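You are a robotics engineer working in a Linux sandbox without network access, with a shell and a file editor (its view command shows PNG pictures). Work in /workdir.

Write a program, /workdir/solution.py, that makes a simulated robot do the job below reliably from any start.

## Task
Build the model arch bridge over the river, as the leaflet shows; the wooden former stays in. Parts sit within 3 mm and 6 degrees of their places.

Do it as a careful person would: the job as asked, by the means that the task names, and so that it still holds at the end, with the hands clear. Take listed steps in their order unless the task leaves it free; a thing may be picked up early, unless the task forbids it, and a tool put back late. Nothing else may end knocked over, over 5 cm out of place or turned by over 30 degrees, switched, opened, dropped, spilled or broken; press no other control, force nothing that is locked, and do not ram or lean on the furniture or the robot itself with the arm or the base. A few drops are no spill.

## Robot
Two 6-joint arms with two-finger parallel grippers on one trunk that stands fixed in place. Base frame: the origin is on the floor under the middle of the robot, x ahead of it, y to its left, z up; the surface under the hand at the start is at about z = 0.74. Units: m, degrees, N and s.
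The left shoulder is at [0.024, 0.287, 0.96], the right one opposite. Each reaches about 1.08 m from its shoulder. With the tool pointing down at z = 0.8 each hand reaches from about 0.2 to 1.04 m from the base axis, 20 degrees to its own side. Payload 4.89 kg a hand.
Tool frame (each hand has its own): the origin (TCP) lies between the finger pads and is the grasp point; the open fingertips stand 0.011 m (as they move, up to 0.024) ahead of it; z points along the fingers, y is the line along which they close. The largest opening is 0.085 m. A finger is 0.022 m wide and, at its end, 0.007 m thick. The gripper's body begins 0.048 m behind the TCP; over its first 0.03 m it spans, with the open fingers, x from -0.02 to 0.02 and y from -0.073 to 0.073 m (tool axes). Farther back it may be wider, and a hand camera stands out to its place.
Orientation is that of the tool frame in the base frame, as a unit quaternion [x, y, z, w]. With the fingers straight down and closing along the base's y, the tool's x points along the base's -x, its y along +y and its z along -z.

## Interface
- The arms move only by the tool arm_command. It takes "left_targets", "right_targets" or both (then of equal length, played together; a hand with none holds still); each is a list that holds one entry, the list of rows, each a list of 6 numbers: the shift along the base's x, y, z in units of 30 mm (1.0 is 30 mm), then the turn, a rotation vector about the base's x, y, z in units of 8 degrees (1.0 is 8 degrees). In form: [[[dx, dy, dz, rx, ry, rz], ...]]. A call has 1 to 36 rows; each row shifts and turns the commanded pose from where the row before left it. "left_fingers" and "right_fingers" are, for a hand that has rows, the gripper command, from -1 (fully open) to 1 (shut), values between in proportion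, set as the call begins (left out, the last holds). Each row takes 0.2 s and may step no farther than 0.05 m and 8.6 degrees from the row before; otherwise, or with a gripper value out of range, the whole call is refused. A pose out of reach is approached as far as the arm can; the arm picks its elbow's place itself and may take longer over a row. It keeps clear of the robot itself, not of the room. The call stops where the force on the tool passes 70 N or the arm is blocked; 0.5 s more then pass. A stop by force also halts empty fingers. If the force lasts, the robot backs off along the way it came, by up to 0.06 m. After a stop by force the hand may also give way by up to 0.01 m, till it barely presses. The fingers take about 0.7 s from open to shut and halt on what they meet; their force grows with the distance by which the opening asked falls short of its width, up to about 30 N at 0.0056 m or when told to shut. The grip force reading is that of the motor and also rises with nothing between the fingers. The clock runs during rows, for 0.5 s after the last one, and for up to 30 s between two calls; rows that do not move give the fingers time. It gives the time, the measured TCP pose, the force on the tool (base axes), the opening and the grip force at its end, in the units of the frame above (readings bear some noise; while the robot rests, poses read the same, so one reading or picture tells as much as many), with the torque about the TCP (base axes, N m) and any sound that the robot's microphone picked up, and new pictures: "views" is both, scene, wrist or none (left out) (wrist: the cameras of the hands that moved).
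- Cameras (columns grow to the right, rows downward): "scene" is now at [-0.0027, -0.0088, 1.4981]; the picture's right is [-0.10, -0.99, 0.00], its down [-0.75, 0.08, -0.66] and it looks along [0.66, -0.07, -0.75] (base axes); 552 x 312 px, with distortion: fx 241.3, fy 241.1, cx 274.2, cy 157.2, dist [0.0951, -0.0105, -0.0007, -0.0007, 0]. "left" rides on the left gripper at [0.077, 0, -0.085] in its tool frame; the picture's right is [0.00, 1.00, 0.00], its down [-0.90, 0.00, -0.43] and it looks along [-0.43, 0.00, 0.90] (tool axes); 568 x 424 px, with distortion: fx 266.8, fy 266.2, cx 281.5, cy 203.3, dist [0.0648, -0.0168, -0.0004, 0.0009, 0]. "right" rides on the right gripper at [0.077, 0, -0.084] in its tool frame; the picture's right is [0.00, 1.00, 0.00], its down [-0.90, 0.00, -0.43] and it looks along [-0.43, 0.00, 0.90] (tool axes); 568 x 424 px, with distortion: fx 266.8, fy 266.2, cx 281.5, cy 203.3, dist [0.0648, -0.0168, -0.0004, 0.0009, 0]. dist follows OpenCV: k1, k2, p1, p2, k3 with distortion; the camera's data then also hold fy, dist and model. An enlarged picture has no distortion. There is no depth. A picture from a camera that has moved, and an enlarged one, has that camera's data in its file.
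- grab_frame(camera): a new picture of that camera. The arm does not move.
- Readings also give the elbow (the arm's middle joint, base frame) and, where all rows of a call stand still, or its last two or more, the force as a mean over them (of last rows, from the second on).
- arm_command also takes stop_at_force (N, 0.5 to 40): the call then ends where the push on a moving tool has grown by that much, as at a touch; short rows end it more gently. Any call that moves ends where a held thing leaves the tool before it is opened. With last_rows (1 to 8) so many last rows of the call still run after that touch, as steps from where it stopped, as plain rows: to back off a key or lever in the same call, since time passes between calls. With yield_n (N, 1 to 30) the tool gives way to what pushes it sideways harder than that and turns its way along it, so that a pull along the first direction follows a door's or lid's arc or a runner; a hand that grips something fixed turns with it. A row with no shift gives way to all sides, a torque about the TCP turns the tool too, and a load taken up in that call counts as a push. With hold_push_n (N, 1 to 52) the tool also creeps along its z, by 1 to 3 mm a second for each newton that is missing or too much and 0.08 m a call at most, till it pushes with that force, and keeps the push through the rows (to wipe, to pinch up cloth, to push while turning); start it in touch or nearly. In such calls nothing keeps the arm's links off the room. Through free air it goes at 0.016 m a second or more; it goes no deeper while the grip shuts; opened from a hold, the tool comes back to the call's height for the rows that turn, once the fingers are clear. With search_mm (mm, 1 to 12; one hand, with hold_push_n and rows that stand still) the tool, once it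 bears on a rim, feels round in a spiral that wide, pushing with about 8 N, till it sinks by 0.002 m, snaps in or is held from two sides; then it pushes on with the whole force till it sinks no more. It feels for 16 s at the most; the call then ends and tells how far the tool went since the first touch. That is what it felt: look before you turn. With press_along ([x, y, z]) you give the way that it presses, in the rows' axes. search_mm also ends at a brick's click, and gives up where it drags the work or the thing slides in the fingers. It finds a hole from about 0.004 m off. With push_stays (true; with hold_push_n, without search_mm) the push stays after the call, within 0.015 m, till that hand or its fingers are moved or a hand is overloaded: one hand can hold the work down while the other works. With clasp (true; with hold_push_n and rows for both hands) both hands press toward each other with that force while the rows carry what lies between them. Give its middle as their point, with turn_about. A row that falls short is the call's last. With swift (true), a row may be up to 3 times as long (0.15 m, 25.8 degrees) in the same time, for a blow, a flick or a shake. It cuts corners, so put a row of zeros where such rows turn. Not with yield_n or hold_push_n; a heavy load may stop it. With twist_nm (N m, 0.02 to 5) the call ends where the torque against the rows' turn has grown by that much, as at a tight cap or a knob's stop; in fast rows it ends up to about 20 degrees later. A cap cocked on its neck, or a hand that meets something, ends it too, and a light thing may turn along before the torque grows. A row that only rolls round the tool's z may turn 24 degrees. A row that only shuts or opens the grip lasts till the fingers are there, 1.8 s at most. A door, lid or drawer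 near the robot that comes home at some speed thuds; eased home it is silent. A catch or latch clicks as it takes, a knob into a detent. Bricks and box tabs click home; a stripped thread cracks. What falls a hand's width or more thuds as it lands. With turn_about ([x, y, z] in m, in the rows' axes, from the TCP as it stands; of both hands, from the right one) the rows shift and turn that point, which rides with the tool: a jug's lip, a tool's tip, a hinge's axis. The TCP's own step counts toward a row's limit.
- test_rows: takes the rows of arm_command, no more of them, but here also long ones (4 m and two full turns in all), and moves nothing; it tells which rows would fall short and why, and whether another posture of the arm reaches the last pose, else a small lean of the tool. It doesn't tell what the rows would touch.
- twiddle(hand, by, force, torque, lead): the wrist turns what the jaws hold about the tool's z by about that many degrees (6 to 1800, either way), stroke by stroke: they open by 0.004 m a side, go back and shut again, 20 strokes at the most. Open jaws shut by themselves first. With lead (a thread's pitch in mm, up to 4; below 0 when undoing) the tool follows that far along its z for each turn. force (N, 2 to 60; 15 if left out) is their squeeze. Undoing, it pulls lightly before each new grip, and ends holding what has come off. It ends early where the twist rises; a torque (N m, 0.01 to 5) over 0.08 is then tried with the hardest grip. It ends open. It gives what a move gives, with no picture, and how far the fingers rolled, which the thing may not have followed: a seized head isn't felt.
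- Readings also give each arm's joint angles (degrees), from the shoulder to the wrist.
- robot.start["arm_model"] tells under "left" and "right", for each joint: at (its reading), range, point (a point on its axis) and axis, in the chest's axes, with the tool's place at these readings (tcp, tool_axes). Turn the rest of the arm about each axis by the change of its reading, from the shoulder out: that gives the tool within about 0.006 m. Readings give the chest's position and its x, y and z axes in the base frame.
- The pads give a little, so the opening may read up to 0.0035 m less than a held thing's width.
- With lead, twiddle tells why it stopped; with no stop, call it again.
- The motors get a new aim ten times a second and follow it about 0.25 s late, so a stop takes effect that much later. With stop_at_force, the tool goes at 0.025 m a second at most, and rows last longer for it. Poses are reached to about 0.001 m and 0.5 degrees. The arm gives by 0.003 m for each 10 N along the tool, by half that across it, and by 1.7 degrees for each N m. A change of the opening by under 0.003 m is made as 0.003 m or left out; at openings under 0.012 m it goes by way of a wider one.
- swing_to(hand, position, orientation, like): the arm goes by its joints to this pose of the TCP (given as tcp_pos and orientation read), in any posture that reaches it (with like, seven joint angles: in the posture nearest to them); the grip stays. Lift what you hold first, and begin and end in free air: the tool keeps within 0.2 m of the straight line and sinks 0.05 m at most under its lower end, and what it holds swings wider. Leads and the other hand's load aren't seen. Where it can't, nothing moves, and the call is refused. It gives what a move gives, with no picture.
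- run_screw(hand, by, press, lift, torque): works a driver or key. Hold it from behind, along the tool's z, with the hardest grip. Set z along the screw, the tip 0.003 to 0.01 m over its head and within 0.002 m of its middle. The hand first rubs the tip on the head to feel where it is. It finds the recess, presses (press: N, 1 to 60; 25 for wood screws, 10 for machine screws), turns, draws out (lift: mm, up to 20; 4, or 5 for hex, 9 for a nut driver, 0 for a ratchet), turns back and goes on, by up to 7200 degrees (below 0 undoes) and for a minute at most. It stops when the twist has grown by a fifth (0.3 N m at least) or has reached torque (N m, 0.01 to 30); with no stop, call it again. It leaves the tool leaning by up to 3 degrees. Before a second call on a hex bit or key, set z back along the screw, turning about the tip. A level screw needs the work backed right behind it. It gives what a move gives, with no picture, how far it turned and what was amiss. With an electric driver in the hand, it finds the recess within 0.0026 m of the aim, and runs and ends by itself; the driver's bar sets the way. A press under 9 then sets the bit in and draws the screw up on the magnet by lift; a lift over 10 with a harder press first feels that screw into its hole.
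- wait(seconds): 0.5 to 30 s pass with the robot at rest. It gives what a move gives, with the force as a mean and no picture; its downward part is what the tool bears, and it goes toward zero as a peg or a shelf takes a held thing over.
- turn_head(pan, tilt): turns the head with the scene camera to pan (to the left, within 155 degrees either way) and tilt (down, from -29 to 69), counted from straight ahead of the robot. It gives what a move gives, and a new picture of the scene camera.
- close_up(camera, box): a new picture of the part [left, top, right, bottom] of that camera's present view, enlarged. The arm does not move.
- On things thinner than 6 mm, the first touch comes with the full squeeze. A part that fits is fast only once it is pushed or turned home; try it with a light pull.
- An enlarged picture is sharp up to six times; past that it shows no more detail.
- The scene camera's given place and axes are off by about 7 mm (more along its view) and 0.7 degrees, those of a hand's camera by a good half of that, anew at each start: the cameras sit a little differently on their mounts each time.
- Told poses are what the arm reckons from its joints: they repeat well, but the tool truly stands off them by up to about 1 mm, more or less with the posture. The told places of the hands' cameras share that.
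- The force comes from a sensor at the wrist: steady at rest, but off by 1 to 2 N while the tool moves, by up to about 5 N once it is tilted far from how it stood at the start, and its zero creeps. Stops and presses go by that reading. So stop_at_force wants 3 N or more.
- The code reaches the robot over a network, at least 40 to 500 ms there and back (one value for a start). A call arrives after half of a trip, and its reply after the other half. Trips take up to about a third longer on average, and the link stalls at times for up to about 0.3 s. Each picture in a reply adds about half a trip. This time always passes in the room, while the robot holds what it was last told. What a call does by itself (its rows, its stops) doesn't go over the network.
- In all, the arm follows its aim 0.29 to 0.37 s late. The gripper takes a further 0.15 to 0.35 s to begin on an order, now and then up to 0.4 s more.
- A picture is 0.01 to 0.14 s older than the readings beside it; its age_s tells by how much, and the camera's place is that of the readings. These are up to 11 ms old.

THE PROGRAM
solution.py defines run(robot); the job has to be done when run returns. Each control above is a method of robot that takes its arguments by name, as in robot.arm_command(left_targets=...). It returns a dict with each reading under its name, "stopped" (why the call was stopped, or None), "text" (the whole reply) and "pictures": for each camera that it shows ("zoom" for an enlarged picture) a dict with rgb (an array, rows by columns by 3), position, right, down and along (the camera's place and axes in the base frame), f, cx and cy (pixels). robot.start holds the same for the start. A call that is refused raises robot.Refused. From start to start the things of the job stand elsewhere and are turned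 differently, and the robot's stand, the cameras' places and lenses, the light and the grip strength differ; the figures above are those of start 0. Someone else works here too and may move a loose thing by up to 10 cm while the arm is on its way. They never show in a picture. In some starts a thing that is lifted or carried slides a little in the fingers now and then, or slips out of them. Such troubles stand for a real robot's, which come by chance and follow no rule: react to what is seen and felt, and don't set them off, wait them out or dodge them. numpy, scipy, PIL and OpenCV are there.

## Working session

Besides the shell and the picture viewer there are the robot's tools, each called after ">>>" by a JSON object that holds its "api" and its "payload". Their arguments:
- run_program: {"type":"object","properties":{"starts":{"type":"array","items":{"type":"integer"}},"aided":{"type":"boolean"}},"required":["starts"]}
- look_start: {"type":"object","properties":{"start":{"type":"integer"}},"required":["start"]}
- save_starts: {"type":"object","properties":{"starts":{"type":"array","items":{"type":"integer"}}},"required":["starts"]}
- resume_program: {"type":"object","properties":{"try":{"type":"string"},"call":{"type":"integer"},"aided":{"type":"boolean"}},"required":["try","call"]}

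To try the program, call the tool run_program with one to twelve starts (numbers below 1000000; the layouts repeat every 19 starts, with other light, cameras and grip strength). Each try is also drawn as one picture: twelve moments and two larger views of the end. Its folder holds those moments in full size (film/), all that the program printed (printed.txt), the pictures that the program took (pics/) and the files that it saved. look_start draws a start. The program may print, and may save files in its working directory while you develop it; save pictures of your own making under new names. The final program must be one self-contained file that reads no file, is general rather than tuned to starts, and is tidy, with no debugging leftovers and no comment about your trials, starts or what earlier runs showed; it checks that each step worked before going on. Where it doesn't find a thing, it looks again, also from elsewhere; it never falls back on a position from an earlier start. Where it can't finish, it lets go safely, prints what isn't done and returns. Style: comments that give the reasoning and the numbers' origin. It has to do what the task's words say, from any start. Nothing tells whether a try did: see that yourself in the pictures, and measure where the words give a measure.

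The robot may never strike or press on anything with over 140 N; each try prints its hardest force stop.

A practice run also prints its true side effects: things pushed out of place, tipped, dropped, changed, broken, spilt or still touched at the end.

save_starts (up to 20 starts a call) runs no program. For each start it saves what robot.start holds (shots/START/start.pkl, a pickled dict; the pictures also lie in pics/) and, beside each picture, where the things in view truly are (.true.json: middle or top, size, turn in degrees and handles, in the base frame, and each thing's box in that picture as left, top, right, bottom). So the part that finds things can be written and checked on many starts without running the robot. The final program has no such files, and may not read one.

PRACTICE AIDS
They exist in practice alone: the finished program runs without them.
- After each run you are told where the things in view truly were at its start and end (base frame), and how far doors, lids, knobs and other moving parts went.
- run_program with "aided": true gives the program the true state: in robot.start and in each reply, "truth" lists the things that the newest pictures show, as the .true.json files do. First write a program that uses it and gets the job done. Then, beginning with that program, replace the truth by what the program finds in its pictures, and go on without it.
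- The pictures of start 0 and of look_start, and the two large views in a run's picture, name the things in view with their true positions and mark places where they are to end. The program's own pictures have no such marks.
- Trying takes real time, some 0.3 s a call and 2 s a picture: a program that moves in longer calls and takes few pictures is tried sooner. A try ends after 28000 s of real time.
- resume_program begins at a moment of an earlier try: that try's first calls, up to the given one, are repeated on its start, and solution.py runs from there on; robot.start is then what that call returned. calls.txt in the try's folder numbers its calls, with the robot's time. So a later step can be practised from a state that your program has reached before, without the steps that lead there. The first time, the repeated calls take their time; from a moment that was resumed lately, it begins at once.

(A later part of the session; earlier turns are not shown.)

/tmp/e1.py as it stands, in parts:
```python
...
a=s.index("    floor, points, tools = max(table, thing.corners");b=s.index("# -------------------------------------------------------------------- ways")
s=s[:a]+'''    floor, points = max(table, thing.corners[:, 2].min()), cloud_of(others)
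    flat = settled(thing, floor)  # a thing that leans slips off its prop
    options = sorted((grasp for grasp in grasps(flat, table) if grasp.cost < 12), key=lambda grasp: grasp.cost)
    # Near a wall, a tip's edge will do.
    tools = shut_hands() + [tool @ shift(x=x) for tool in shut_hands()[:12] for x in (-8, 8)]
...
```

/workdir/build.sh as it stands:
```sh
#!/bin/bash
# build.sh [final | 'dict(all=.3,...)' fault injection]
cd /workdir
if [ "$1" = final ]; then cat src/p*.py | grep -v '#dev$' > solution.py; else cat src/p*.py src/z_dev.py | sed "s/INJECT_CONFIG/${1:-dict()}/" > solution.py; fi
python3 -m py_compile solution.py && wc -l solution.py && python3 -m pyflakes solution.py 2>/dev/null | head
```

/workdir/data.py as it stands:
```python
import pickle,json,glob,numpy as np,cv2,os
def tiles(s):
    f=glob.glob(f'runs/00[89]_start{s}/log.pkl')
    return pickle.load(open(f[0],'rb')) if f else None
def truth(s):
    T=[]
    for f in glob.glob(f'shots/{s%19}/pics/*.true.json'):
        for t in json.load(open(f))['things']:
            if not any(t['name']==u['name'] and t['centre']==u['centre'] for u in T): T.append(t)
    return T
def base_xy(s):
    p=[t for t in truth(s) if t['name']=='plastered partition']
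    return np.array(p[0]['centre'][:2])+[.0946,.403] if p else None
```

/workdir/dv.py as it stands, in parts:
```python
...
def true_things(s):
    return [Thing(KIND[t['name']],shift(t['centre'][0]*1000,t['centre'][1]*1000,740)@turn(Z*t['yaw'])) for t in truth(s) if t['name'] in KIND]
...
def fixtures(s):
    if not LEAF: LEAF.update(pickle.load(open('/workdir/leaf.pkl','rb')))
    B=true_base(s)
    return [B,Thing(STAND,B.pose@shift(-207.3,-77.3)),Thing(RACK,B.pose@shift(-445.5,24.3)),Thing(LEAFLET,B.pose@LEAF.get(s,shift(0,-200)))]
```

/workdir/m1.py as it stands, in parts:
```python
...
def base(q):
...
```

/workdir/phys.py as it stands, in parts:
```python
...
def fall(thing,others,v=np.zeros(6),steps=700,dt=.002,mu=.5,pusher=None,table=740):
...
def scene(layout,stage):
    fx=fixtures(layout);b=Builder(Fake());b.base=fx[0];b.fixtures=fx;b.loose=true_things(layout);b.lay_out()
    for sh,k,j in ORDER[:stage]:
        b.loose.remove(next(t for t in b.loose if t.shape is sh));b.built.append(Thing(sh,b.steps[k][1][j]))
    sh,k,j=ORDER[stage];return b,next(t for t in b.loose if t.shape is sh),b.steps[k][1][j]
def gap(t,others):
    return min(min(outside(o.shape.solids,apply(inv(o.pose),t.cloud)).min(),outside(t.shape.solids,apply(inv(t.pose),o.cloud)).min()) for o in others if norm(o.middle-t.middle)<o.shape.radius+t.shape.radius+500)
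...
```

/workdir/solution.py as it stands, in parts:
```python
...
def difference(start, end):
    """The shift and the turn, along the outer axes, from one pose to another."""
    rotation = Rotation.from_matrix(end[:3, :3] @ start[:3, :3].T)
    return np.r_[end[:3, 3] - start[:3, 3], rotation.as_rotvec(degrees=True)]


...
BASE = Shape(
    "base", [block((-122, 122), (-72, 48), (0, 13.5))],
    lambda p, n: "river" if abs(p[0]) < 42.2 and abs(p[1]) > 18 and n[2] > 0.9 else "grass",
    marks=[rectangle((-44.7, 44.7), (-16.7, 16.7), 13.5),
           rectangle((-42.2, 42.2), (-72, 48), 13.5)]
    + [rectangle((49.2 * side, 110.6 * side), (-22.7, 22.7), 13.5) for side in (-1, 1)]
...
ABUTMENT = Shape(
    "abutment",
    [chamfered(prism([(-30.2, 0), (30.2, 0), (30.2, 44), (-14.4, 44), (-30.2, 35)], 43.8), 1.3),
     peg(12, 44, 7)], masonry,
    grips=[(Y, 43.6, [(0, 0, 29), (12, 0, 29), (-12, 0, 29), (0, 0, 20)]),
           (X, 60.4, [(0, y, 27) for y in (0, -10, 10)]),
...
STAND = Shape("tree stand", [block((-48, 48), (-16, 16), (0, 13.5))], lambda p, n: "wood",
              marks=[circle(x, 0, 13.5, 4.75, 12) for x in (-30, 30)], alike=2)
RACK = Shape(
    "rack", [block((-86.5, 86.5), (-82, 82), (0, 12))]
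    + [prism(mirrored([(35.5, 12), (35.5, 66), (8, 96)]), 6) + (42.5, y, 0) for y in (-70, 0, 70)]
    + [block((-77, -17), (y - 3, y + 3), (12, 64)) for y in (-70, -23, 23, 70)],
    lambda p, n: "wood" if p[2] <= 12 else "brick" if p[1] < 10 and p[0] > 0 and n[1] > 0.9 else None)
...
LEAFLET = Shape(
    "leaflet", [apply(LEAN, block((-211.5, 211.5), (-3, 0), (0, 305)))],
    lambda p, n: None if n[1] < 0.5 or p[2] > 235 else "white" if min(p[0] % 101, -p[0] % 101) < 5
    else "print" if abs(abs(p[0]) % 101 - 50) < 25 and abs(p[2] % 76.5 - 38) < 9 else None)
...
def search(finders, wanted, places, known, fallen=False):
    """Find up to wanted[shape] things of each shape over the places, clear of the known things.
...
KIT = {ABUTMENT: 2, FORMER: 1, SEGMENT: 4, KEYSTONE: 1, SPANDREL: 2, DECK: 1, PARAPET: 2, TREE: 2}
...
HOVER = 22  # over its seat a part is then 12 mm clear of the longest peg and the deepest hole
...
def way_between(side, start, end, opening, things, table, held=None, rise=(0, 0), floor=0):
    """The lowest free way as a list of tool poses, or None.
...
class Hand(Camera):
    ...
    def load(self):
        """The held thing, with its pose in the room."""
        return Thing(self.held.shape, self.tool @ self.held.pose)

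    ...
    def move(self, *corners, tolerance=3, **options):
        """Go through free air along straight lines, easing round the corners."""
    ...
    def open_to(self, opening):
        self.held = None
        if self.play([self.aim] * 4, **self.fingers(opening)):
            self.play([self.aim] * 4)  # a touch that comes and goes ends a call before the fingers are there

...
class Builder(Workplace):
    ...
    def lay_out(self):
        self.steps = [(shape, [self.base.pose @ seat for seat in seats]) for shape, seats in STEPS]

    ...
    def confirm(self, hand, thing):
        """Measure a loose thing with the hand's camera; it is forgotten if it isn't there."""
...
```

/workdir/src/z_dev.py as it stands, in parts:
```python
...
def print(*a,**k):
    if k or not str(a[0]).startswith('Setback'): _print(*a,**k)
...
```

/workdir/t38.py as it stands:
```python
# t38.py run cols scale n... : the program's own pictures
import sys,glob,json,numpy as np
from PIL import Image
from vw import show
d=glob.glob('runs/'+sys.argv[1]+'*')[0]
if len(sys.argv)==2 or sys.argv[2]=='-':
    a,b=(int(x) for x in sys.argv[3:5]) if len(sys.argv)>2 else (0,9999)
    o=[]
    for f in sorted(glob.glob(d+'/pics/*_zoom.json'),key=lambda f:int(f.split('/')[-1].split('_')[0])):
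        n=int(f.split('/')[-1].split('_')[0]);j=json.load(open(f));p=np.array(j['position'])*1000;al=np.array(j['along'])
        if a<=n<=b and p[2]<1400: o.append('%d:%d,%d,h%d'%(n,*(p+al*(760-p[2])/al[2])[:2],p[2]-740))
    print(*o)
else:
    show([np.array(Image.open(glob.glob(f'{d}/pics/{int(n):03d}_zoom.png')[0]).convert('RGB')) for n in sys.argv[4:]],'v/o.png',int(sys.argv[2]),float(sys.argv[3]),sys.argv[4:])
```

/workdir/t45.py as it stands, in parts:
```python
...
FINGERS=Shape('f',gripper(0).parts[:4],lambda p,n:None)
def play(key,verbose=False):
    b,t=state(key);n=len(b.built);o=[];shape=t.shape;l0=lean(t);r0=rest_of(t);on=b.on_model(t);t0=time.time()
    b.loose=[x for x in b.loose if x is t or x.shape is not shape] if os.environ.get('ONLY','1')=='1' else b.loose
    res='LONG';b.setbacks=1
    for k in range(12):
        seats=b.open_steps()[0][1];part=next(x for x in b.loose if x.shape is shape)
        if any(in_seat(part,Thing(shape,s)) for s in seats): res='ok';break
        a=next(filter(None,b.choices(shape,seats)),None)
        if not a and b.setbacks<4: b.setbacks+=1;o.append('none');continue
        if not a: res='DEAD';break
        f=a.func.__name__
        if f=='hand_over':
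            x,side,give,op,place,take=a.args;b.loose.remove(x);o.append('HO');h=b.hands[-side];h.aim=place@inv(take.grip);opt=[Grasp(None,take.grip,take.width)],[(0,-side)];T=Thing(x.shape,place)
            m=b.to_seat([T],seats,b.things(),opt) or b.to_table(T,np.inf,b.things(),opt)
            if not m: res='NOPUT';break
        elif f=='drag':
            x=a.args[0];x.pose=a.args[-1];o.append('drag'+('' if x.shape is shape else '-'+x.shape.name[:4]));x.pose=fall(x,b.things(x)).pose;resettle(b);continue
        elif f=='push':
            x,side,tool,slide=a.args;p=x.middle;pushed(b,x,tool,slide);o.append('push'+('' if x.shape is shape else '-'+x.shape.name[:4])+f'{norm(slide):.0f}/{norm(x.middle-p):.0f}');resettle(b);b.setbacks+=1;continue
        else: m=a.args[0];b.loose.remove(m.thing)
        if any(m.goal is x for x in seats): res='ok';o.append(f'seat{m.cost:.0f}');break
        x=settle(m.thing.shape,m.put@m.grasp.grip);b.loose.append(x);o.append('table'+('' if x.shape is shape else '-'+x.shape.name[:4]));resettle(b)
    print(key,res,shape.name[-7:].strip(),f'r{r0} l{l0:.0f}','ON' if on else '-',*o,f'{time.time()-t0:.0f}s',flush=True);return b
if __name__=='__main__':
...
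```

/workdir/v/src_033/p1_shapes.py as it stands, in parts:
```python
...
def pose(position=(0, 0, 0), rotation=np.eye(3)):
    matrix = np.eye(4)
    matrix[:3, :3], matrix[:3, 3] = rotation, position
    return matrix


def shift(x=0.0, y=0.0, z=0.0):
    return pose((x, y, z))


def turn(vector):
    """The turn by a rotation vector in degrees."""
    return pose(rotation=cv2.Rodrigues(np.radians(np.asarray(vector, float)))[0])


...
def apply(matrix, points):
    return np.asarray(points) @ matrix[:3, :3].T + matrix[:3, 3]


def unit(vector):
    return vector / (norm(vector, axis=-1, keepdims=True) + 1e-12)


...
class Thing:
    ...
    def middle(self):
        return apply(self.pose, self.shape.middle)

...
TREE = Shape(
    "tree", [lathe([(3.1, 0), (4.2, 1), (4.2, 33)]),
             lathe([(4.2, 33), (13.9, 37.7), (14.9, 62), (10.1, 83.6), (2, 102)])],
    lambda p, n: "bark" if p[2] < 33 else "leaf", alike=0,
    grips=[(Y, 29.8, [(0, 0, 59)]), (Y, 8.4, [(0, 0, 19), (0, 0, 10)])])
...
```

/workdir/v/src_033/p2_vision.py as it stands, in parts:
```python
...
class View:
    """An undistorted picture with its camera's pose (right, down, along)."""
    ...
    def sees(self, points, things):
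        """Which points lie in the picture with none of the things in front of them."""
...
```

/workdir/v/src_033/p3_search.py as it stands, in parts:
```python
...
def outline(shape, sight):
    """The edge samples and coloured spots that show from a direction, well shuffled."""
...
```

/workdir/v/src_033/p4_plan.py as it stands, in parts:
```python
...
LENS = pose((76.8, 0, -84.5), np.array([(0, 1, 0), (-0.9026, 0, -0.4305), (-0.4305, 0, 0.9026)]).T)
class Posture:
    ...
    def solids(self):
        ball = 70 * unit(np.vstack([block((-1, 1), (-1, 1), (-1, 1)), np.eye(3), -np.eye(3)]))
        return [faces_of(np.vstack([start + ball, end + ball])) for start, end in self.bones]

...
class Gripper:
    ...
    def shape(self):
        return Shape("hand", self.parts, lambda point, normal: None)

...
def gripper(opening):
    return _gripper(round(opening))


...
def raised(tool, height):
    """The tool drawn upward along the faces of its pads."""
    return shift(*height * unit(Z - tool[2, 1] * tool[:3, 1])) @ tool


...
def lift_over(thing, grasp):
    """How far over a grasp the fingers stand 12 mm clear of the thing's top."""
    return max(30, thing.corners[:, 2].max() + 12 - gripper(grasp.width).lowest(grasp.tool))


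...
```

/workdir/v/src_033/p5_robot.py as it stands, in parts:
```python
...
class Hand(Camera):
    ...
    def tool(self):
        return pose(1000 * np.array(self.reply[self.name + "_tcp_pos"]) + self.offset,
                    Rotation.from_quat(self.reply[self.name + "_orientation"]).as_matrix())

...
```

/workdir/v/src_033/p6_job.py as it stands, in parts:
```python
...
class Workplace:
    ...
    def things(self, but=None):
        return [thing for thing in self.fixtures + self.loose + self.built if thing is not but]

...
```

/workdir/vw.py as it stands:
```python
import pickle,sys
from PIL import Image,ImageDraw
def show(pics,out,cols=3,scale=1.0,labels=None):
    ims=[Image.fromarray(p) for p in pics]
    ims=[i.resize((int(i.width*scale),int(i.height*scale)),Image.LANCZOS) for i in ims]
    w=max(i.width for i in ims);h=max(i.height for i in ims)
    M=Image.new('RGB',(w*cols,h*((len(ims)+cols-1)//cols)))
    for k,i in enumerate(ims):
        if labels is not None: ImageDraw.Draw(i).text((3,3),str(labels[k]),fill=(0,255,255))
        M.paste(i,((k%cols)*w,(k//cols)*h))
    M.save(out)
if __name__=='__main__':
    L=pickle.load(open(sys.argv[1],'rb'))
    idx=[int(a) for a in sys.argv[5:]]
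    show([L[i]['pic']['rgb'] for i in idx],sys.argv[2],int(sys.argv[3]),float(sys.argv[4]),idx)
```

```bash
cd /workdir && nproc; free -g | head -2; cat t44.py | head -20; cat t13.py | head -40; cat > t47.py <<'EOF'
# t47.py seed n : trees that slip near their seats -> v/falls<seed>.pkl
from phys import *
seed,n=map(int,sys.argv[1:3]);rng=np.random.default_rng(seed);out=[]
while len(out)<n:
    L,S=int(rng.integers(19)),int(rng.integers(13,15));b,t,seat=scene(L,S);others=b.things(t)
    if S==13 and rng.random()<.5: seat=b.steps[-1][1][1]
    d=Thing(TREE,shift(rng.uniform(-12,50),rng.uniform(-70,70),rng.uniform(20,90))@seat);m=d.middle
    d.pose=pose(m)@turn(rng.normal(0,10,3))@shift(*-m)@d.pose
    if gap(d,others)<2: continue
    f=fall(d,others,np.r_[rng.normal(0,70,3),rng.normal(0,3,3)],steps=1200);f=fall(f,others,steps=500);g=gap(f,others)
    if g>-1.5 and -420<apply(inv(b.base.pose),f.middle)[0]<330 and (g<10 or rng.random()<.3): out.append((L,S,f.pose))
pickle.dump(out,open(f'v/falls{seed}.pkl','wb'))
EOF
(timeout 550 python3 t47.py 11 30 & timeout 550 python3 t47.py 12 30 & wait); ls -la v/falls1[12].pkl
```

```text
2
               total        used        free      shared  buff/cache   available
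Mem:               3           0           3           0           0           3
# t44.py seed:idx ... : draw fallen states
from phys import *
def render(b,t,az=20):
    eye=t.middle+330*unit(np.array([-np.cos(np.radians(az))*.7,np.sin(np.radians(az))*.7,1]));al=unit(t.middle-eye);r=unit(np.cross(al,Z))
    v=View(np.zeros((300,400,3)),pose(eye,np.c_[r,np.cross(al,r),al]),420,(200,150));im=np.full((300,400,3),235,np.uint8);polys=[]
    T=[x for x in b.things(t) if norm(x.middle-t.middle)<x.shape.radius+230]+[t];zb=np.full((300,400),1e9);g=np.dstack(np.meshgrid(np.arange(400),np.arange(300)));rays=np.c_[((g-v.centre)/v.f).reshape(-1,2),np.ones(120000)]@v.camera[:3,:3].T
    for x in T:
        col=np.array((255,60,60) if x is t else (120,190,120) if x in b.fixtures else (130,130,230) if x in b.built else (220,190,110));e=apply(inv(x.pose),eye);u=v.project(x.corners);k=np.flatnonzero(((g>=u.min(0))&(g<=u.max(0))).all(-1));d=rays[k]@x.pose[:3,:3]
        for F in x.shape.solids:
            den=d@F[:,:3].T+1e-12;s=-(F[:,:3]@e+F[:,3])/den;a=np.where(den<0,s,-1e9);j=a.argmax(1);a=a.max(1);hit=(a<np.where(den>0,s,1e9).min(1))&(a>0)&(a<zb.flat[k])
            zb.flat[k[hit]]=a[hit];im.reshape(-1,3)[k[hit]]=(col*(.6+.4*(F[j[hit],:3]@x.pose[:3,:3].T@unit(np.array([-.3,.5,.8])))[:,None])).astype(np.uint8)
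    return im
def state(key):
    if key=='83:0':
        import t41;f=t41.Thing(FORMER,pickle.load(open('v/former83.pkl','rb')));return t41.builder([f]),f
    seed,i=key.split(':');L,S,P=pickle.load(open(f'v/falls{seed}.pkl','rb'))[int(i)];b,t,seat=scene(L,S);t.pose=P.copy();return b,t
if __name__=='__main__':
    S=[state(k) for k in sys.argv[1:]];show([render(*s) for s in S],'v/o.png',4,.8,[f'{k} {t.shape.name[:6]} l{lean(t):.0f}' for k,(b,t) in zip(sys.argv[1:],S)])
# offline planner test: t13.py layouts...
from dv import *
import sys
class Fake:
    start=dict(pictures=dict(scene=0,left=0,right=0),left_tcp_pos=[.4,.58,1.08],right_tcp_pos=[.4,-.58,1.08],left_orientation=[0,1,0,0],right_orientation=[0,1,0,0])
def settle(shape,place):
    thing=Thing(shape,place)
    thing.pose = pose(thing.middle) @ upending(-place[:3, :3] @ rests(shape)[rest_of(thing)][2, :3]) @ shift(*-thing.middle) @ place
    thing.pose = shift(z=740 - thing.corners[:, 2].min()) @ thing.pose
    return thing
def simulate(fx,loose,stopat=None,built=0,hook=None):
    b=Builder(Fake());b.base=fx[0];b.fixtures=fx;b.loose=loose;b.steps=[(sh,[b.base.pose@x for x in se]) for sh,se in STEPS];o=[]
    tl=lambda T:round(float(angle_between(-T[2,:3],Z)))
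    for k in range(40):
        if not b.open_steps(): break
        shape,seats=b.open_steps()[0]
        if hook: hook(b,shape,o)
        t1=time.time();a=next(filter(None,b.choices(shape,seats)),None);dt=time.time()-t1
        if not a:
            o.append(f'{shape.name[:4].upper()}:NONE({dt:.0f}s)');b.loose.remove([t for t in b.loose if t.shape is shape][0]);b.built.append(Thing(shape,seats[0]));continue
        if a.func.__name__=='hand_over':
            t,side,give,op,place,take=a.args;b.loose.remove(t);o.append(f'{t.shape.name[:4]}:HO({dt:.0f}s)')
            h=b.hands[-side];h.aim=place@inv(take.grip);opt=[Grasp(None,take.grip,take.width)],[(0,-side)];T=Thing(t.shape,place)
            m=b.to_seat([T],seats,b.things(),opt) or b.to_table(T,np.inf,b.things(),opt)
            if not m: o.append('NOPUT');b.built.append(Thing(shape,seats[0]));continue
        elif a.func.__name__=='drag':
            t=a.args[0];t.pose=shift(*a.args[-1])@t.pose;o.append(f'{t.shape.name[:4]}:DRAG({dt:.0f}s)');continue
        else:
            m=a.args[0];b.loose.remove(m.thing)
        if any(m.goal is x for x in seats):
            b.built.append(Thing(shape,m.goal))
            if m.cost>13 or dt>15: o.append(f"{shape.name[:4]}:{'LR'[m.side<0]}{m.cost:.0f}/t{tl(m.grasp.tool) if m.grasp.tool is not None else '-'},{tl(m.put)}({dt:.0f}s)")
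        else:
            t=settle(m.thing.shape,m.put@m.grasp.grip);b.loose.append(t);o.append(f'{t.shape.name[:4]}:T{rest_of(m.thing)}>{rest_of(t)}({dt:.0f}s)')
    return o
if __name__=='__main__':
    for s in map(int,sys.argv[1:]):
        t0=time.time();o=simulate(fixtures(s),true_things(s));print(s,f'{time.time()-t0:.0f}s',' '.join(o),flush=True)
-rw-r--r-- 1 agent agent 5102 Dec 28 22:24 v/falls11.pkl
-rw-r--r-- 1 agent agent 5102 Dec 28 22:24 v/falls12.pkl
```

```bash
cd /workdir && head -5 dv.py && python3 - <<'EOF'
s=open('t45.py').read()
s=s.replace("def play(key","""def visible(t,tool,op,others):
    v=View(np.zeros((424,568,3)),tool@LENS,267,(282,203),[(gripper(op).solids[:5],tool)])
    sight=tuple(np.rint(8*unit(apply(inv(t.pose),v.eye)-t.shape.middle)));sp=outline(t.shape,sight)[1][:300]
    return v.sees(apply(t.pose,t.shape.spots[sp]),others).mean()
def play(key""")
s=s.replace("        if f=='hand_over':\n","""        if f=='drag': o.append('v%.0f'%(100*visible(a.args[0],shift(z=30)@a.args[2],0,b.things(a.args[0]))))
        if f=='carry': m=a.args[0];o.append('v%.0f'%(100*visible(m.thing,raised(m.grasp.tool,lift_over(m.thing,m.grasp)),m.opening,b.things(m.thing)))+('t' if m.grasp.width<10 and m.thing.shape is TREE else ''))
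        if f=='hand_over':
""",1)
s=s.replace("'ON' if on else '-',*o,","'ON' if on else '-',apply(inv(b.base.pose),m0)[:2].round().astype(int).tolist(),*o,").replace("t0=time.time()\n","t0=time.time();m0=t.middle\n",1)
open('t45.py','w').write(s)
EOF
./build.sh >/dev/null; (timeout 570 python3 t45.py 11 0 30 > o1.txt 2>&1 & timeout 570 python3 t45.py 12 0 30 > o2.txt 2>&1 & wait); ./build.sh final; cat o1.txt o2.txt | sed 's/ tree//'
```

```text
import os;os.environ['OMP_NUM_THREADS']='1';os.environ['OPENBLAS_NUM_THREADS']='1'
import glob,time,pickle
exec(''.join(open(f).read() for f in sorted(glob.glob('/workdir/src/p*.py'))));note=lambda *a:None
from data import tiles,truth,base_xy
from vw import show
2303 solution.py
11:0 ok r1 l9 - [-173, -132] v100 table v100 seat17 8s
11:1 ok r1 l7 - [-121, -94] v100t table v100 table v100 seat2 34s
11:2 ok r1 l7 - [-176, 9] v100 seat17 2s
11:3 ok r1 l10 ON [-43, -105] v71 drag v100 table v100 table v100 seat3 54s
11:4 ok r1 l7 - [4, -192] v53 drag v100 table v100 seat2 21s
11:5 ok r1 l7 - [113, -144] v100 table v100 table v100 seat3 18s
11:6 ok r1 l10 ON [-134, -56] v100 table v100 seat4 13s
11:7 ok r1 l7 ON [90, -56] v100t table v100 seat17 42s
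11:8 ok r1 l7 - [-93, -162] v43 drag v100 table v100 seat2 28s
11:9 ok r1 l9 - [169, -77] v100 table v100 seat2 10s
11:10 ok r1 l7 ON [-27, -44] v100t table v100 table v100 seat2 54s
11:11 ok r1 l7 - [73, -122] v100 table v100 table v100 seat2 23s
11:12 ok r1 l7 - [150, -38] v100t table v100 table v100 seat2 26s
11:13 ok r1 l7 - [-45, -140] v100 table v100 table v100 seat3 40s
11:14 ok r1 l7 - [-32, -139] v100 table v100 table v100 seat3 36s
11:15 ok r1 l7 - [-111, -105] v100 table v100 seat4 18s
11:16 ok r1 l9 ON [-12, -111] v74 drag v100 table v100 table v100 seat3 49s
11:17 ok r1 l7 - [-145, -81] v100t table v100 table v100 seat2 17s
11:18 ok r1 l7 - [-152, -126] v100 table v100 table v100 seat2 14s
11:19 ok r1 l7 - [-101, -100] v100 table v100 table v100 seat2 49s
12:0 ok r1 l34 ON [90, -64] v26 table v100 seat2 6s
12:1 ok r1 l7 ON [61, -62] v100t table v100 table v100 seat2 21s
12:2 ok r1 l7 - [-109, -110] v100 table v100 seat2 9s
12:3 ok r1 l10 - [-179, -39] v100 table v100 seat2 11s
12:4 ok r1 l7 - [108, -111] v100 table v100 table v100 seat2 20s
12:5 ok r1 l10 ON [126, -93] v70 drag v100 table v100 table v100 seat11 39s
12:6 ok r1 l7 - [-50, -107] v100 table v100 table v100 seat2 29s
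12:7 ok r1 l34 ON [-52, -64] v26 table v100 seat2 16s
12:8 ok r1 l9 - [-129, -114] v100 table v100 table v100 seat2 19s
12:9 ok r1 l9 ON [52, -117] v100 table v100 table v100 seat2 16s
12:10 ok r1 l9 ON [-60, -114] v100 table v100 table v100 seat2 22s
12:11 ok r1 l7 - [-141, -90] v70 drag v100 table v100 table v100 seat2 30s
12:12 ok r1 l7 ON [-97, -41] v46 drag v100 table v100 seat2 112s
12:13 ok r1 l9 ON [-147, -101] v91t table v100 table v100 seat2 38s
12:14 ok r1 l7 - [-103, -158] v100 table v100 table v100 seat4 35s
12:15 ok r1 l8 - [-96, -123] v100 table v100 table v100 seat2 19s
12:16 ok r1 l7 - [-25, -180] v77 drag v100 table v100 seat2 18s
12:17 ok r1 l9 ON [-62, -114] v100 table v100 table v100 seat2 13s
12:18 ok r1 l29 ON [-11, -59] v4 table v100 seat3 12s
12:19 ok r1 l7 - [-149, -138] v100 table v100 seat2 7s
12:20 ok r1 l7 - [-88, -149] v100 table v100 table v100 seat3 37s
12:21 ok r1 l11 ON [-21, -91] v100 table v100 table v100 seat2 10s
12:22 ok r1 l7 ON [-164, -66] v100 table v100 seat2 9s
12:23 ok r1 l31 ON [15, -60] v49 table v100 seat3 18s
```

```bash
cd /workdir && sed -n 5,60p dv.py | cut -c1-240; cat > v/mk109.py <<'EOF'
import sys;sys.path.insert(0,'/workdir')
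from dv import *
for s in (109,103):
    fx,lo=fixtures(s%19),true_things(s%19)
    pickle.dump(([(t.shape.name,t.pose) for t in fx],[(t.shape.name,t.pose) for t in lo]),open(f'v/lay{s}.pkl','wb'))
    print([(t.shape.name[:5],t.middle.round().tolist()) for t in fx+lo[:4]])
EOF
python3 v/mk109.py; sed -n 66,77p runs/036_start109/calls.txt; python3 t38.py 036_start109 3 .8 90 101 103
```

```text
from vw import show
np.set_printoptions(precision=2,suppress=True,linewidth=170)
KIND={'brick abutment':ABUTMENT,'curved brick spandrel':SPANDREL,'wooden arch former':FORMER,'brick arch segment':SEGMENT,'keystone':KEYSTONE,'road deck':DECK,'parapet wall':PARAPET,'model poplar tree':TREE}
def true_things(s):
    return [Thing(KIND[t['name']],shift(t['centre'][0]*1000,t['centre'][1]*1000,740)@turn(Z*t['yaw'])) for t in truth(s) if t['name'] in KIND]
BASES={1:(655.6,-30),3:(705.6,20),17:(705.6,120)}
def true_base(s):
    b=BASES[s] if s in BASES else base_xy(s)*1000
    return Thing(BASE,shift(*b,740)@turn(Z*90))
def as_view(p):
    C=np.c_[p['right'],p['down'],p['along']];u,_,vt=np.linalg.svd(C)
    rgb=p['rgb']
    if 'dist' in p:
        K=np.array([[p['f'],0,p['cx']],[0,p['fy'],p['cy']],[0,0,1]]);K2=K.copy();K2[1,1]=p['f']
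        rgb=cv2.undistort(rgb,K,np.array(p['dist']),None,K2)
    return View(rgb,pose(np.array(p['position'])*1000,u@vt),p['f'],(p['cx'],p['cy']))
def scene_view(s): return stitched([as_view(e['pic']) for e in tiles(s)[1:]])
def draw(view,things,k=1,col=(0,255,255),im=None,crop=False,others=()):
    if im is None: im=cv2.resize(view.rgb.clip(0,255).astype(np.uint8),None,fx=k,fy=k,interpolation=cv2.INTER_CUBIC)
    U=[]
    for t in things:
        P=apply(t.pose,t.shape.edges[t.shape.showing(apply(inv(t.pose),view.eye)-t.shape.edges)]);P=P[view.sees(P,list(things)+list(others))]
        u=((view.project(P)+.5)*k-.5).round().astype(int);U.append(u)
        for a in u:
            if k>=2: cv2.circle(im,tuple(a),1,col,-1)
            else: im[a[1],a[0]]=col
    if crop:
        U=np.vstack(U);a=(U.min(0)-20).clip(0);b=U.max(0)+20;im=im[a[1]:b[1],a[0]:b[0]]
    return im
def hand_view(e,mount=np.zeros(6)):
    v=as_view(e['pic']);v.told=v.camera.copy();v.told[:3,3]=e['p']*1000+e['R']@[76.8,0,-84.5];v.camera=v.told@nudge(mount);v.tool=pose(e['p']*1000,e['R']);return v
def log(r): return pickle.load(open(glob.glob(f'runs/{r}*/log.pkl')[0],'rb'))
LEAF={}
def fixtures(s):
    if not LEAF: LEAF.update(pickle.load(open('/workdir/leaf.pkl','rb')))
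    B=true_base(s)
    return [B,Thing(STAND,B.pose@shift(-207.3,-77.3)),Thing(RACK,B.pose@shift(-445.5,24.3)),Thing(LEAFLET,B.pose@LEAF.get(s,shift(0,-200)))]
[('base', [868.0, -80.0, 747.0]), ('tree ', [933.0, -287.0, 747.0]), ('rack', [831.0, -526.0, 788.0]), ('leafl', [1138.0, -80.0, 871.0]), ('abutm', [853.0, 138.0, 766.0]), ('spand', [601.0, 89.0, 763.0]), ('abutm', [576.0, -257.0, 766.0]), ('spand', [876.0, -306.0, 763.0])]
[('base', [768.0, 120.0, 747.0]), ('tree ', [833.0, -87.0, 747.0]), ('rack', [731.0, -325.0, 788.0]), ('leafl', [1027.0, 77.0, 871.0]), ('abutm', [548.0, 200.0, 766.0]), ('spand', [700.0, 337.0, 763.0]), ('abutm', [604.0, 39.0, 766.0]), ('spand', [762.0, -101.0, 763.0])]
66 205.8 s close_up
67 214.4 s arm_command
68 215.5 s arm_command
69 223.9 s arm_command
70 223.9 s close_up
71 225.4 s arm_command
72 228.5 s arm_command
73 230.6 s arm_command
74 236.1 s arm_command
75 243.7 s arm_command
76 245.4 s arm_command
77 247.2 s arm_command
```

View /workdir/v/o.png

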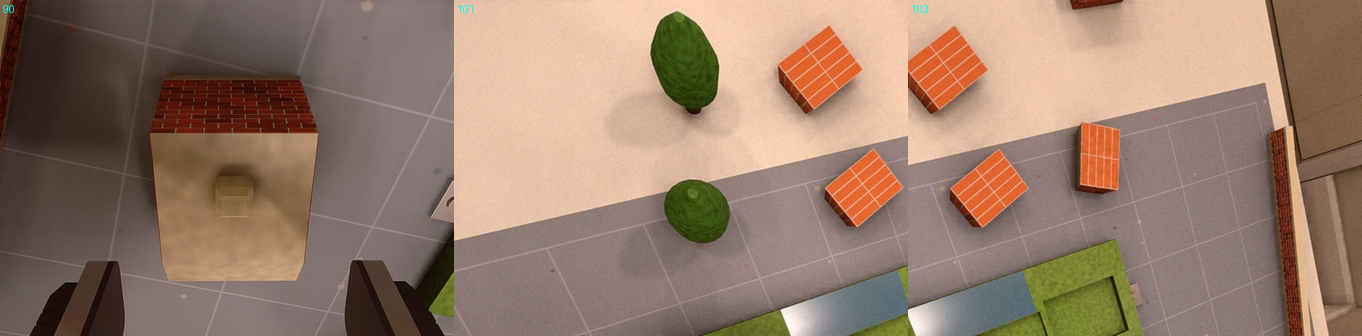

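```bash
cd /workdir && cat > exp3.py <<'EOF'


import pickle
def note(*a): pass
def run(robot):
    np.set_printoptions(precision=1,suppress=True,linewidth=200)
    st=dict(robot.start);st['pictures']={c:dict(st.get('pictures',{}).get(c,{})) for c in('scene','left','right')};robot.start=st
    b=Builder(robot);SH={s.name:s for s in list(KIT)+[BASE,STAND,RACK,LEAFLET]}
    fx,lo=([Thing(SH[n],p) for n,p in g] for g in pickle.load(open('/workdir/v/lay109.pkl','rb')))
    b.base,b.fixtures=fx[0],fx;b.lay_out();ab=lo[0];b.loose=[t for t in lo if t.shape is not ABUTMENT];b.built=[Thing(ABUTMENT,b.steps[0][1][1])]
    h=min(b.hands.values(),key=lambda h:norm(h.tool[:3,3]-ab.middle));print(h.name,h.tool[:3,3],h.tool[:3,2],h.opening,(inv(h.tool)@ab.pose)[:3,3])
    h.open_to(ASKED);print('shut',h.opening,h.reply[h.name+'_finger_force'])
    h.held=Thing(ABUTMENT,inv(h.tool)@ab.pose);h.empty=39.6;h.width=h.opening
    def ab_truth():
        r=robot.grab_frame(camera='scene');return [(np.array(x['centre'])*1000,x.get('tilt')) for x in r['truth'] if 'abut' in x['name']]
    try:
        way=way_between(h.side,h.aim,shift(z=HOVER)@b.steps[0][1][0]@inv(h.held.pose),h.opening,b.things(),740,h.held,(25,3));print([w[:3,3] for w in way],difference(h.aim,way[-1])[3:])
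        h.move(*way,tolerance=8);print('arrived')
    except Trouble as t: print(t,h.reply['text'][:400])
    print(h.tool[:3,3],h.opening,ab_truth());robot.wait(seconds=2);print(ab_truth())
EOF
cat src/p*.py | grep -v '#dev$' > solution.py; sed 's/ASKED/0/' exp3.py >> solution.py
```

```text
(no output)
```

>>> {"api": "resume_program", "payload": {"try": "036_start109", "call": 72, "aided": true}}

```text
start 109: the program ran to its end; ended at 239 s after 5 calls; force stops 0; side effects: ab abutment0 is still touched; picture: runs/037_start109/film.png
truly, at the start (base frame, m): brick abutment middle [0.853, 0.138, 0.765], turned 15.0 degrees; curved brick spandrel middle [0.601, 0.089, 0.763], turned 1.0 degrees; brick abutment middle [0.576, -0.257, 0.765], turned 162.0 degrees; curved brick spandrel middle [0.876, -0.306, 0.763], turned -92.0 degrees; wooden arch former middle [0.968, 0.116, 0.77], turned -127.0 degrees; brick arch segment middle [0.748, 0.046, 0.749], turned -111.0 degrees; brick arch segment middle [0.75, -0.042, 0.749], turned 22.0 degrees; brick arch segment middle [0.674, -0.044, 0.749], turned 24.0 degrees; brick arch segment middle [0.57, -0.163, 0.749], turned -8.0 degrees; keystone middle [1.0, -0.318, 0.749], turned 120.0 degrees; road deck middle [1.0, -0.11, 0.746], turned -91.0 degrees; parapet wall middle [0.863, 0.219, 0.751], turned -8.0 degrees; parapet wall middle [0.862, -0.384, 0.751], turned -7.0 degrees; model poplar tree middle [0.746, -0.146, 0.791], turned 136.0 degrees; model poplar tree middle [0.678, -0.124, 0.791], turned -91.0 degrees; plastered partition middle [0.761, -0.483, 0.79], turned -90.0 degrees
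truly, at the end (base frame, m): brick abutment middle [0.856, 0.0, 0.773], turned 90.0 degrees; curved brick spandrel middle [0.601, 0.089, 0.763], turned 1.0 degrees; brick abutment middle [0.856, -0.16, 0.773], turned -90.0 degrees; curved brick spandrel middle [0.876, -0.306, 0.763], turned -92.0 degrees; wooden arch former middle [0.968, 0.116, 0.77], turned -127.0 degrees; brick arch segment middle [0.748, 0.046, 0.749], turned -111.0 degrees; brick arch segment middle [0.75, -0.042, 0.749], turned 22.0 degrees; brick arch segment middle [0.674, -0.044, 0.749], turned 24.0 degrees; brick arch segment middle [0.57, -0.163, 0.749], turned -8.0 degrees; keystone middle [1.0, -0.318, 0.749], turned 120.0 degrees; road deck middle [1.0, -0.11, 0.746], turned -91.0 degrees; parapet wall middle [0.863, 0.219, 0.751], turned -8.0 degrees; parapet wall middle [0.862, -0.384, 0.751], turned -7.0 degrees; model poplar tree middle [0.746, -0.146, 0.791], turned 136.0 degrees; model poplar tree middle [0.678, -0.124, 0.791], turned -91.0 degrees; bridge leaflet middle [1.149, -0.08, 0.873], turned -90.0 degrees
left [854.4 138.1 779.6] [-0.1 -0.  -1. ] 57.3 [ 4.  -0.1 39.4]
shut 43.3 35.8
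[array([854.4, 138.1, 824.6]), array([855.9,   1.4, 824.6]), array([855.9,   1.4, 809.9])] [-0.  0. 75.]
arrived
[855.9   1.7 810.5] 43.7 [(array([856.,   0., 773.]), 0), (array([ 856., -160.,  773.]), 0)]
[(array([856.,   0., 773.]), 0), (array([ 856., -160.,  773.]), 0)]
```

```bash
cd /workdir && cat runs/037_start109/calls.txt | tail -7; sed -i 's/        h.move(\*way,tolerance=8)/        way=[shift(z=UP)@w for w in way];h.move(*way,tolerance=8)/' exp3.py; cat src/p*.py | grep -v '#dev$' > solution.py; sed 's/ASKED/0/;s/UP/6/' exp3.py >> solution.py
```

```text
71 225.4 s arm_command
72 228.5 s arm_command
73 230.6 s arm_command
74 236.0 s arm_command
75 236.1 s grab_frame
76 238.7 s wait
77 238.8 s grab_frame
```

>>> {"api": "resume_program", "payload": {"try": "036_start109", "call": 72, "aided": true}}

```text
start 109: the program ran to its end; ended at 237 s after 5 calls; force stops 0; side effects: none; picture: runs/038_start109/film.png
truly, at the start (base frame, m): brick abutment middle [0.853, 0.138, 0.765], turned 15.0 degrees; curved brick spandrel middle [0.601, 0.089, 0.763], turned 1.0 degrees; brick abutment middle [0.576, -0.257, 0.765], turned 162.0 degrees; curved brick spandrel middle [0.876, -0.306, 0.763], turned -92.0 degrees; wooden arch former middle [0.968, 0.116, 0.77], turned -127.0 degrees; brick arch segment middle [0.748, 0.046, 0.749], turned -111.0 degrees; brick arch segment middle [0.75, -0.042, 0.749], turned 22.0 degrees; brick arch segment middle [0.674, -0.044, 0.749], turned 24.0 degrees; brick arch segment middle [0.57, -0.163, 0.749], turned -8.0 degrees; keystone middle [1.0, -0.318, 0.749], turned 120.0 degrees; road deck middle [1.0, -0.11, 0.746], turned -91.0 degrees; parapet wall middle [0.863, 0.219, 0.751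], turned -8.0 degrees; parapet wall middle [0.862, -0.384, 0.751], turned -7.0 degrees; model poplar tree middle [0.746, -0.146, 0.791], turned 136.0 degrees; model poplar tree middle [0.678, -0.124, 0.791], turned -91.0 degrees; plastered partition middle [0.761, -0.483, 0.79], turned -90.0 degrees
truly, at the end (base frame, m): brick abutment middle [0.856, 0.092, 0.765], turned 38.0 degrees; curved brick spandrel middle [0.601, 0.089, 0.763], turned 1.0 degrees; brick abutment middle [0.856, -0.16, 0.773], turned -90.0 degrees; curved brick spandrel middle [0.876, -0.306, 0.763], turned -92.0 degrees; wooden arch former middle [0.968, 0.116, 0.77], turned -127.0 degrees; brick arch segment middle [0.748, 0.046, 0.749], turned -111.0 degrees; brick arch segment middle [0.75, -0.042, 0.749], turned 22.0 degrees; brick arch segment middle [0.674, -0.044, 0.749], turned 24.0 degrees; brick arch segment middle [0.57, -0.163, 0.749], turned -8.0 degrees; keystone middle [1.0, -0.318, 0.749], turned 120.0 degrees; road deck middle [1.0, -0.11, 0.746], turned -91.0 degrees; parapet wall middle [0.863, 0.219, 0.751], turned -8.0 degrees; parapet wall middle [0.862, -0.384, 0.751], turned -7.0 degrees; model poplar tree middle [0.746, -0.146, 0.791], turned 136.0 degrees; model poplar tree middle [0.678, -0.124, 0.791], turned -91.0 degrees; bridge leaflet middle [1.149, -0.08, 0.873], turned -90.0 degrees
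left [854.4 138.1 779.6] [-0.1 -0.  -1. ] 57.3 [ 4.  -0.1 39.4]
shut 43.3 35.8
[array([854.4, 138.1, 824.6]), array([855.9,   1.4, 824.6]), array([855.9,   1.4, 809.9])] [-0.  0. 75.]
the abutment is no longer in the fingers clock: 233.9
left_tcp_pos: [0.8557, 0.0611, 0.831]
left_orientation: [0.877, 0.476, -0.051, 0.024]
left_wrist_force: [0.0, 0.6, -0.1]
left_torque: [-0.07, -0.01, -0.01]
left_opening: 0.0191
left_finger_force: 2.0
left_joint angles: [13.8, 64.3, 0.0, 35.8, 97.6, 84.0, -109.4]
left_elbow: [0.43, 0.322, 1.1441]
right_tcp_pos: [0.4003, -0.5788, 1.0792]
right_orientation: [0.0, 1.0, -0.002, -0.001]
rig
[855.7  61.1 831. ] 19.099999999999998 [(array([856.,  92., 765.]), 0), (array([ 856., -160.,  773.]), 0)]
[(array([856.,  92., 765.]), 0), (array([ 856., -160.,  773.]), 0)]
```

```bash
cd /workdir && python3 - <<'EOF'
import glob,re,numpy as np
v=[]
for f in sorted(glob.glob('runs/*/log.txt')):
    if f.split('/')[1]<'017': continue
    cur=None
    for l in open(f):
        m=re.search(r'\] (move|handover) (arch segment|\w+)',l)
        if m: cur=m.group(2)
        m=re.search(r'\] over #\d+ \[([^\]]*)\] ([\d.-]+)$',l.strip())
        if m:
            x=[float(a) for a in m.group(1).split()];d=np.linalg.norm(x[:3])
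            v.append((d,cur,float(m.group(2))))
d=np.array([a[0] for a in v]);print(len(d),np.histogram(d,[0,2.5,5,8,12,16,20,30,99])[0]);print([(round(a[0]),a[1][:5],a[2]) for a in v if a[0]>9 or a[2]<.72])
EOF
cat src/p*.py | grep -v '#dev$' > solution.py; sed 's/ASKED/0/;s/way=\[shift(z=UP)@w for w in way\]/way=way[:1]+[shift(2.5,0,0)@w for w in way[1:]]/;s/,h.reply\[.text.\]\[:400\]/,h.reply["stopped"],h.reply["clock"]/' exp3.py >> solution.py
```

```text
1048 [986  46  11   2   2   0   1   0]
[(3, 'abutm', 0.62), (7, 'abutm', 0.69), (2, 'abutm', 0.71), (1, 'abutm', 0.71), (5, 'abutm', 0.69), (9, 'abutm', 0.66), (28, 'abutm', 0.68), (1, 'deck', 0.7), (1, 'deck', 0.63), (1, 'deck', 0.65), (4, 'deck', 0.67), (1, 'deck', 0.7), (0, 'deck', 0.63), (1, 'deck', 0.6), (5, 'parap', 0.71), (10, 'parap', 0.8), (15, 'parap', 0.69), (1, 'forme', 0.62), (13, 'arch ', 0.69)]
```

>>> {"api": "resume_program", "payload": {"try": "036_start109", "call": 72, "aided": true}}

```text
start 109: the program ran to its end; ended at 239 s after 5 calls; force stops 0; side effects: ab abutment0 is still touched; picture: runs/039_start109/film.png
truly, at the start (base frame, m): brick abutment middle [0.853, 0.138, 0.765], turned 15.0 degrees; curved brick spandrel middle [0.601, 0.089, 0.763], turned 1.0 degrees; brick abutment middle [0.576, -0.257, 0.765], turned 162.0 degrees; curved brick spandrel middle [0.876, -0.306, 0.763], turned -92.0 degrees; wooden arch former middle [0.968, 0.116, 0.77], turned -127.0 degrees; brick arch segment middle [0.748, 0.046, 0.749], turned -111.0 degrees; brick arch segment middle [0.75, -0.042, 0.749], turned 22.0 degrees; brick arch segment middle [0.674, -0.044, 0.749], turned 24.0 degrees; brick arch segment middle [0.57, -0.163, 0.749],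 turned -8.0 degrees; keystone middle [1.0, -0.318, 0.749], turned 120.0 degrees; road deck middle [1.0, -0.11, 0.746], turned -91.0 degrees; parapet wall middle [0.863, 0.219, 0.751], turned -8.0 degrees; parapet wall middle [0.862, -0.384, 0.751], turned -7.0 degrees; model poplar tree middle [0.746, -0.146, 0.791], turned 136.0 degrees; model poplar tree middle [0.678, -0.124, 0.791], turned -91.0 degrees; plastered partition middle [0.761, -0.483, 0.79], turned -90.0 degrees
truly, at the end (base frame, m): brick abutment middle [0.859, 0.001, 0.795], turned 89.0 degrees; curved brick spandrel middle [0.601, 0.089, 0.763], turned 1.0 degrees; brick abutment middle [0.856, -0.16, 0.773], turned -90.0 degrees; curved brick spandrel middle [0.876, -0.306, 0.763], turned -92.0 degrees; wooden arch former middle [0.968, 0.116, 0.77], turned -127.0 degrees; brick arch segment middle [0.748, 0.046, 0.749], turned -111.0 degrees; brick arch segment middle [0.75, -0.042, 0.749], turned 22.0 degrees; brick arch segment middle [0.674, -0.044, 0.749], turned 24.0 degrees; brick arch segment middle [0.57, -0.163, 0.749], turned -8.0 degrees; keystone middle [1.0, -0.318, 0.749], turned 120.0 degrees; road deck middle [1.0, -0.11, 0.746], turned -91.0 degrees; parapet wall middle [0.863, 0.219, 0.751], turned -8.0 degrees; parapet wall middle [0.862, -0.384, 0.751], turned -7.0 degrees; model poplar tree middle [0.746, -0.146, 0.791], turned 136.0 degrees; model poplar tree middle [0.678, -0.124, 0.791], turned -91.0 degrees; bridge leaflet middle [1.149, -0.08, 0.873], turned -90.0 degrees
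left [854.4 138.1 779.6] [-0.1 -0.  -1. ] 57.3 [ 4.  -0.1 39.4]
shut 43.3 35.8
[array([854.4, 138.1, 824.6]), array([855.9,   1.4, 824.6]), array([855.9,   1.4, 809.9])] [-0.  0. 75.]
arrived
[859.2   1.6 809.7] 43.3 [(array([859.,   1., 795.]), 0), (array([ 856., -160.,  773.]), 0)]
[(array([859.,   1., 795.]), 0), (array([ 856., -160.,  773.]), 0)]
```

```bash
cd /workdir && cp v/final_035.py solution.py
python3 - <<'EOF'
import glob,re,numpy as np,collections
S=collections.defaultdict(list);C=collections.defaultdict(list)
for f in sorted(glob.glob('runs/*/log.txt')):
    if f.split('/')[1]<'017': continue
    cur=None
    for l in open(f):
        m=re.search(r'\] (move|handover|drag) (arch segment|\w+) \w+ \[([^\]]*)\] ?(\d)?',l)
        if m: cur=m.group(2);z=float(m.group(3).split()[2]);rest=m.group(4);kind=m.group(1)
        m=re.search(r'\] shut ([\d.]+) ([\d.]+)',l)
        if m:
            o,w=map(float,m.groups());S[cur,w].append(o-w)
        m=re.search(r'\] confirm #(\d+) ([\d.-]+) ([\d.-]+)',l)
        if m and cur=='tree' and rest!='0': C[f.split('/')[1]].append(f'#{m.group(1)} z{z:.0f} {m.group(2)}/{m.group(3)}')
for k,v in sorted(S.items()): v=np.array(v);g=v[abs(v)<4];print(k,len(v),len(g),np.percentile(g,[0,5,50,100]).round(1) if len(g) else '')
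for k,v in C.items(): print(k,*v)
EOF
```

```text
('abutment', 43.6) 116 116 [-0.6 -0.6 -0.4  0.1]
('abutment', 60.4) 5 5 [0.  0.  0.  0.1]
('arch segment', 17.8) 1 1 [0.2 0.2 0.2 0.2]
('arch segment', 31.2) 4 4 [-2.  -1.8 -0.5  0.1]
('arch segment', 43.2) 260 260 [-0.2 -0.2  0.   0.5]
('deck', 55.0) 74 74 [-0.3 -0.3 -0.1  0.4]
('former', 32.0) 72 72 [-0.6 -0.4 -0.1  0.1]
('former', 59.6) 6 6 [-0.1 -0.1  0.   0.4]
('keystone', 17.8) 4 0 
('keystone', 31.2) 1 1 [-1.6 -1.6 -1.6 -1.6]
('keystone', 46.1) 73 73 [-0.3 -0.3 -0.1  0.3]
('parapet', 8.5) 130 130 [-0.5 -0.5 -0.1  0.4]
('parapet', 22.0) 7 7 [0.  0.  0.  0.1]
('spandrel', 36.5) 4 4 [-0.1 -0.1 -0.1  0. ]
('spandrel', 43.4) 152 152 [-0.4 -0.4 -0.2  0.3]
('tree', 8.4) 4 4 [0.3 0.3 0.4 0.4]
('tree', 29.8) 201 199 [-0.8 -0.7 -0.2  3.1]
018_start34 #131 z792 0.49/0.86 #132 z792 0.16/0.36 #137 z755 0.55/0.98 #140 z755 0.89/1.00
019_start24 #136 z755 0.58/1.00 #141 z755 0.55/0.98 #144 z755 0.01/0.22 #149 z755 0.48/0.96 #152 z755 0.76/0.98 #157 z755 0.54/0.97 #160 z755 0.78/0.96 #169 z755 0.58/0.99 #172 z755 0.79/0.99 #177 z755 0.59/0.99 #180 z755 0.77/1.00 #185 z755 0.48/0.99 #188 z755 0.00/0.00 #193 z755 0.56/0.96 #196 z755 0.69/1.00 #201 z755 0.46/1.00 #204 z755 0.76/0.99 #209 z755 0.46/1.00 #212 z755 0.74/0.99 #217 z755 0.47/1.00 #220 z755 0.89/0.99 #242 z755 0.54/0.98 #245 z755 0.67/0.99 #254 z755 0.52/0.95 #257 z755 0.73/0.99
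019_start36 #112 z755 0.71/1.00 #115 z755 0.79/0.94
020_start37 #115 z754 0.62/0.95 #118 z754 0.58/0.93 #119 z754 0.64/0.98 #122 z754 0.77/0.98 #129 z754 0.37/0.97 #132 z754 0.74/0.97
020_start38 #111 z754 0.65/0.92 #116 z754 0.49/0.98 #119 z754 0.00/0.12 #142 z754 0.55/0.88 #145 z754 0.57/0.92 #146 z754 0.56/1.00 #149 z754 0.85/0.95 #155 z852 0.12/0.28
020_start39 #97 z755 0.56/0.93 #100 z755 0.69/1.00
020_start40 #111 z754 0.44/0.91 #114 z754 0.86/0.94
022_start44 #154 z755 0.67/0.98 #159 z755 0.61/0.99 #162 z755 0.90/0.99
022_start46 #186 z869 0.52/0.75 #187 z869 0.10/0.26 #201 z852 0.08/0.25 #217 z877 0.04/0.33 #224 z852 0.07/0.17 #231 z873 0.08/0.26
023_start52 #136 z872 0.88/1.00 #137 z872 0.01/0.37 #144 z871 0.85/1.00 #145 z871 0.00/0.19 #157 z872 0.87/1.00 #158 z872 0.01/0.16 #165 z871 0.92/1.00 #166 z871 0.00/0.13
023_start55 #198 z864 0.65/0.76 #210 z873 0.50/0.84 #211 z873 0.48/0.75
024_start55 #27 z768 0.68/0.95 #30 z768 0.69/0.97 #34 z754 0.67/0.95 #48 z754 0.51/0.99 #51 z754 0.83/0.99
025_start54 #95 z755 0.73/0.97 #98 z755 0.73/0.98
025_start58 #114 z768 0.74/0.82 #115 z768 0.75/0.94 #118 z768 0.69/0.99 #138 z755 0.52/1.00 #141 z755 0.83/0.99
025_start59 #122 z755 0.52/1.00 #125 z755 0.86/1.00
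025_start61 #103 z755 0.53/0.97 #104 z755 0.56/1.00 #107 z755 0.47/1.00 #108 z755 0.59/1.00 #124 z755 0.60/0.99 #127 z755 0.74/0.99
026_start66 #110 z755 0.47/0.95 #113 z755 0.66/0.98
031_start83 #130 z755 0.66/0.94 #133 z755 0.68/0.83 #160 z754 0.54/0.99 #173 z754 0.50/0.98 #192 z755 0.49/0.90 #195 z755 0.62/0.99 #196 z754 0.63/0.99 #199 z754 0.85/1.00
034_start89 #150 z754 0.48/0.94 #153 z754 0.57/0.94 #154 z754 0.58/0.99 #157 z754 0.85/1.00 #174 z768 0.63/0.86 #177 z768 0.54/0.96 #181 z754 0.51/0.99 #184 z754 0.84/0.98
034_start90 #155 z755 0.51/0.88 #158 z755 0.50/0.91 #159 z755 0.62/0.99 #162 z755 0.67/0.98
034_start91 #144 z754 0.64/0.94 #147 z754 0.53/0.96 #148 z754 0.72/0.97 #151 z754 0.75/1.00
034_start93 #142 z753 0.50/0.99 #145 z753 0.73/1.00 #151 z754 0.54/0.96 #154 z754 0.57/0.97 #155 z754 0.53/0.99 #158 z754 0.87/0.94
```

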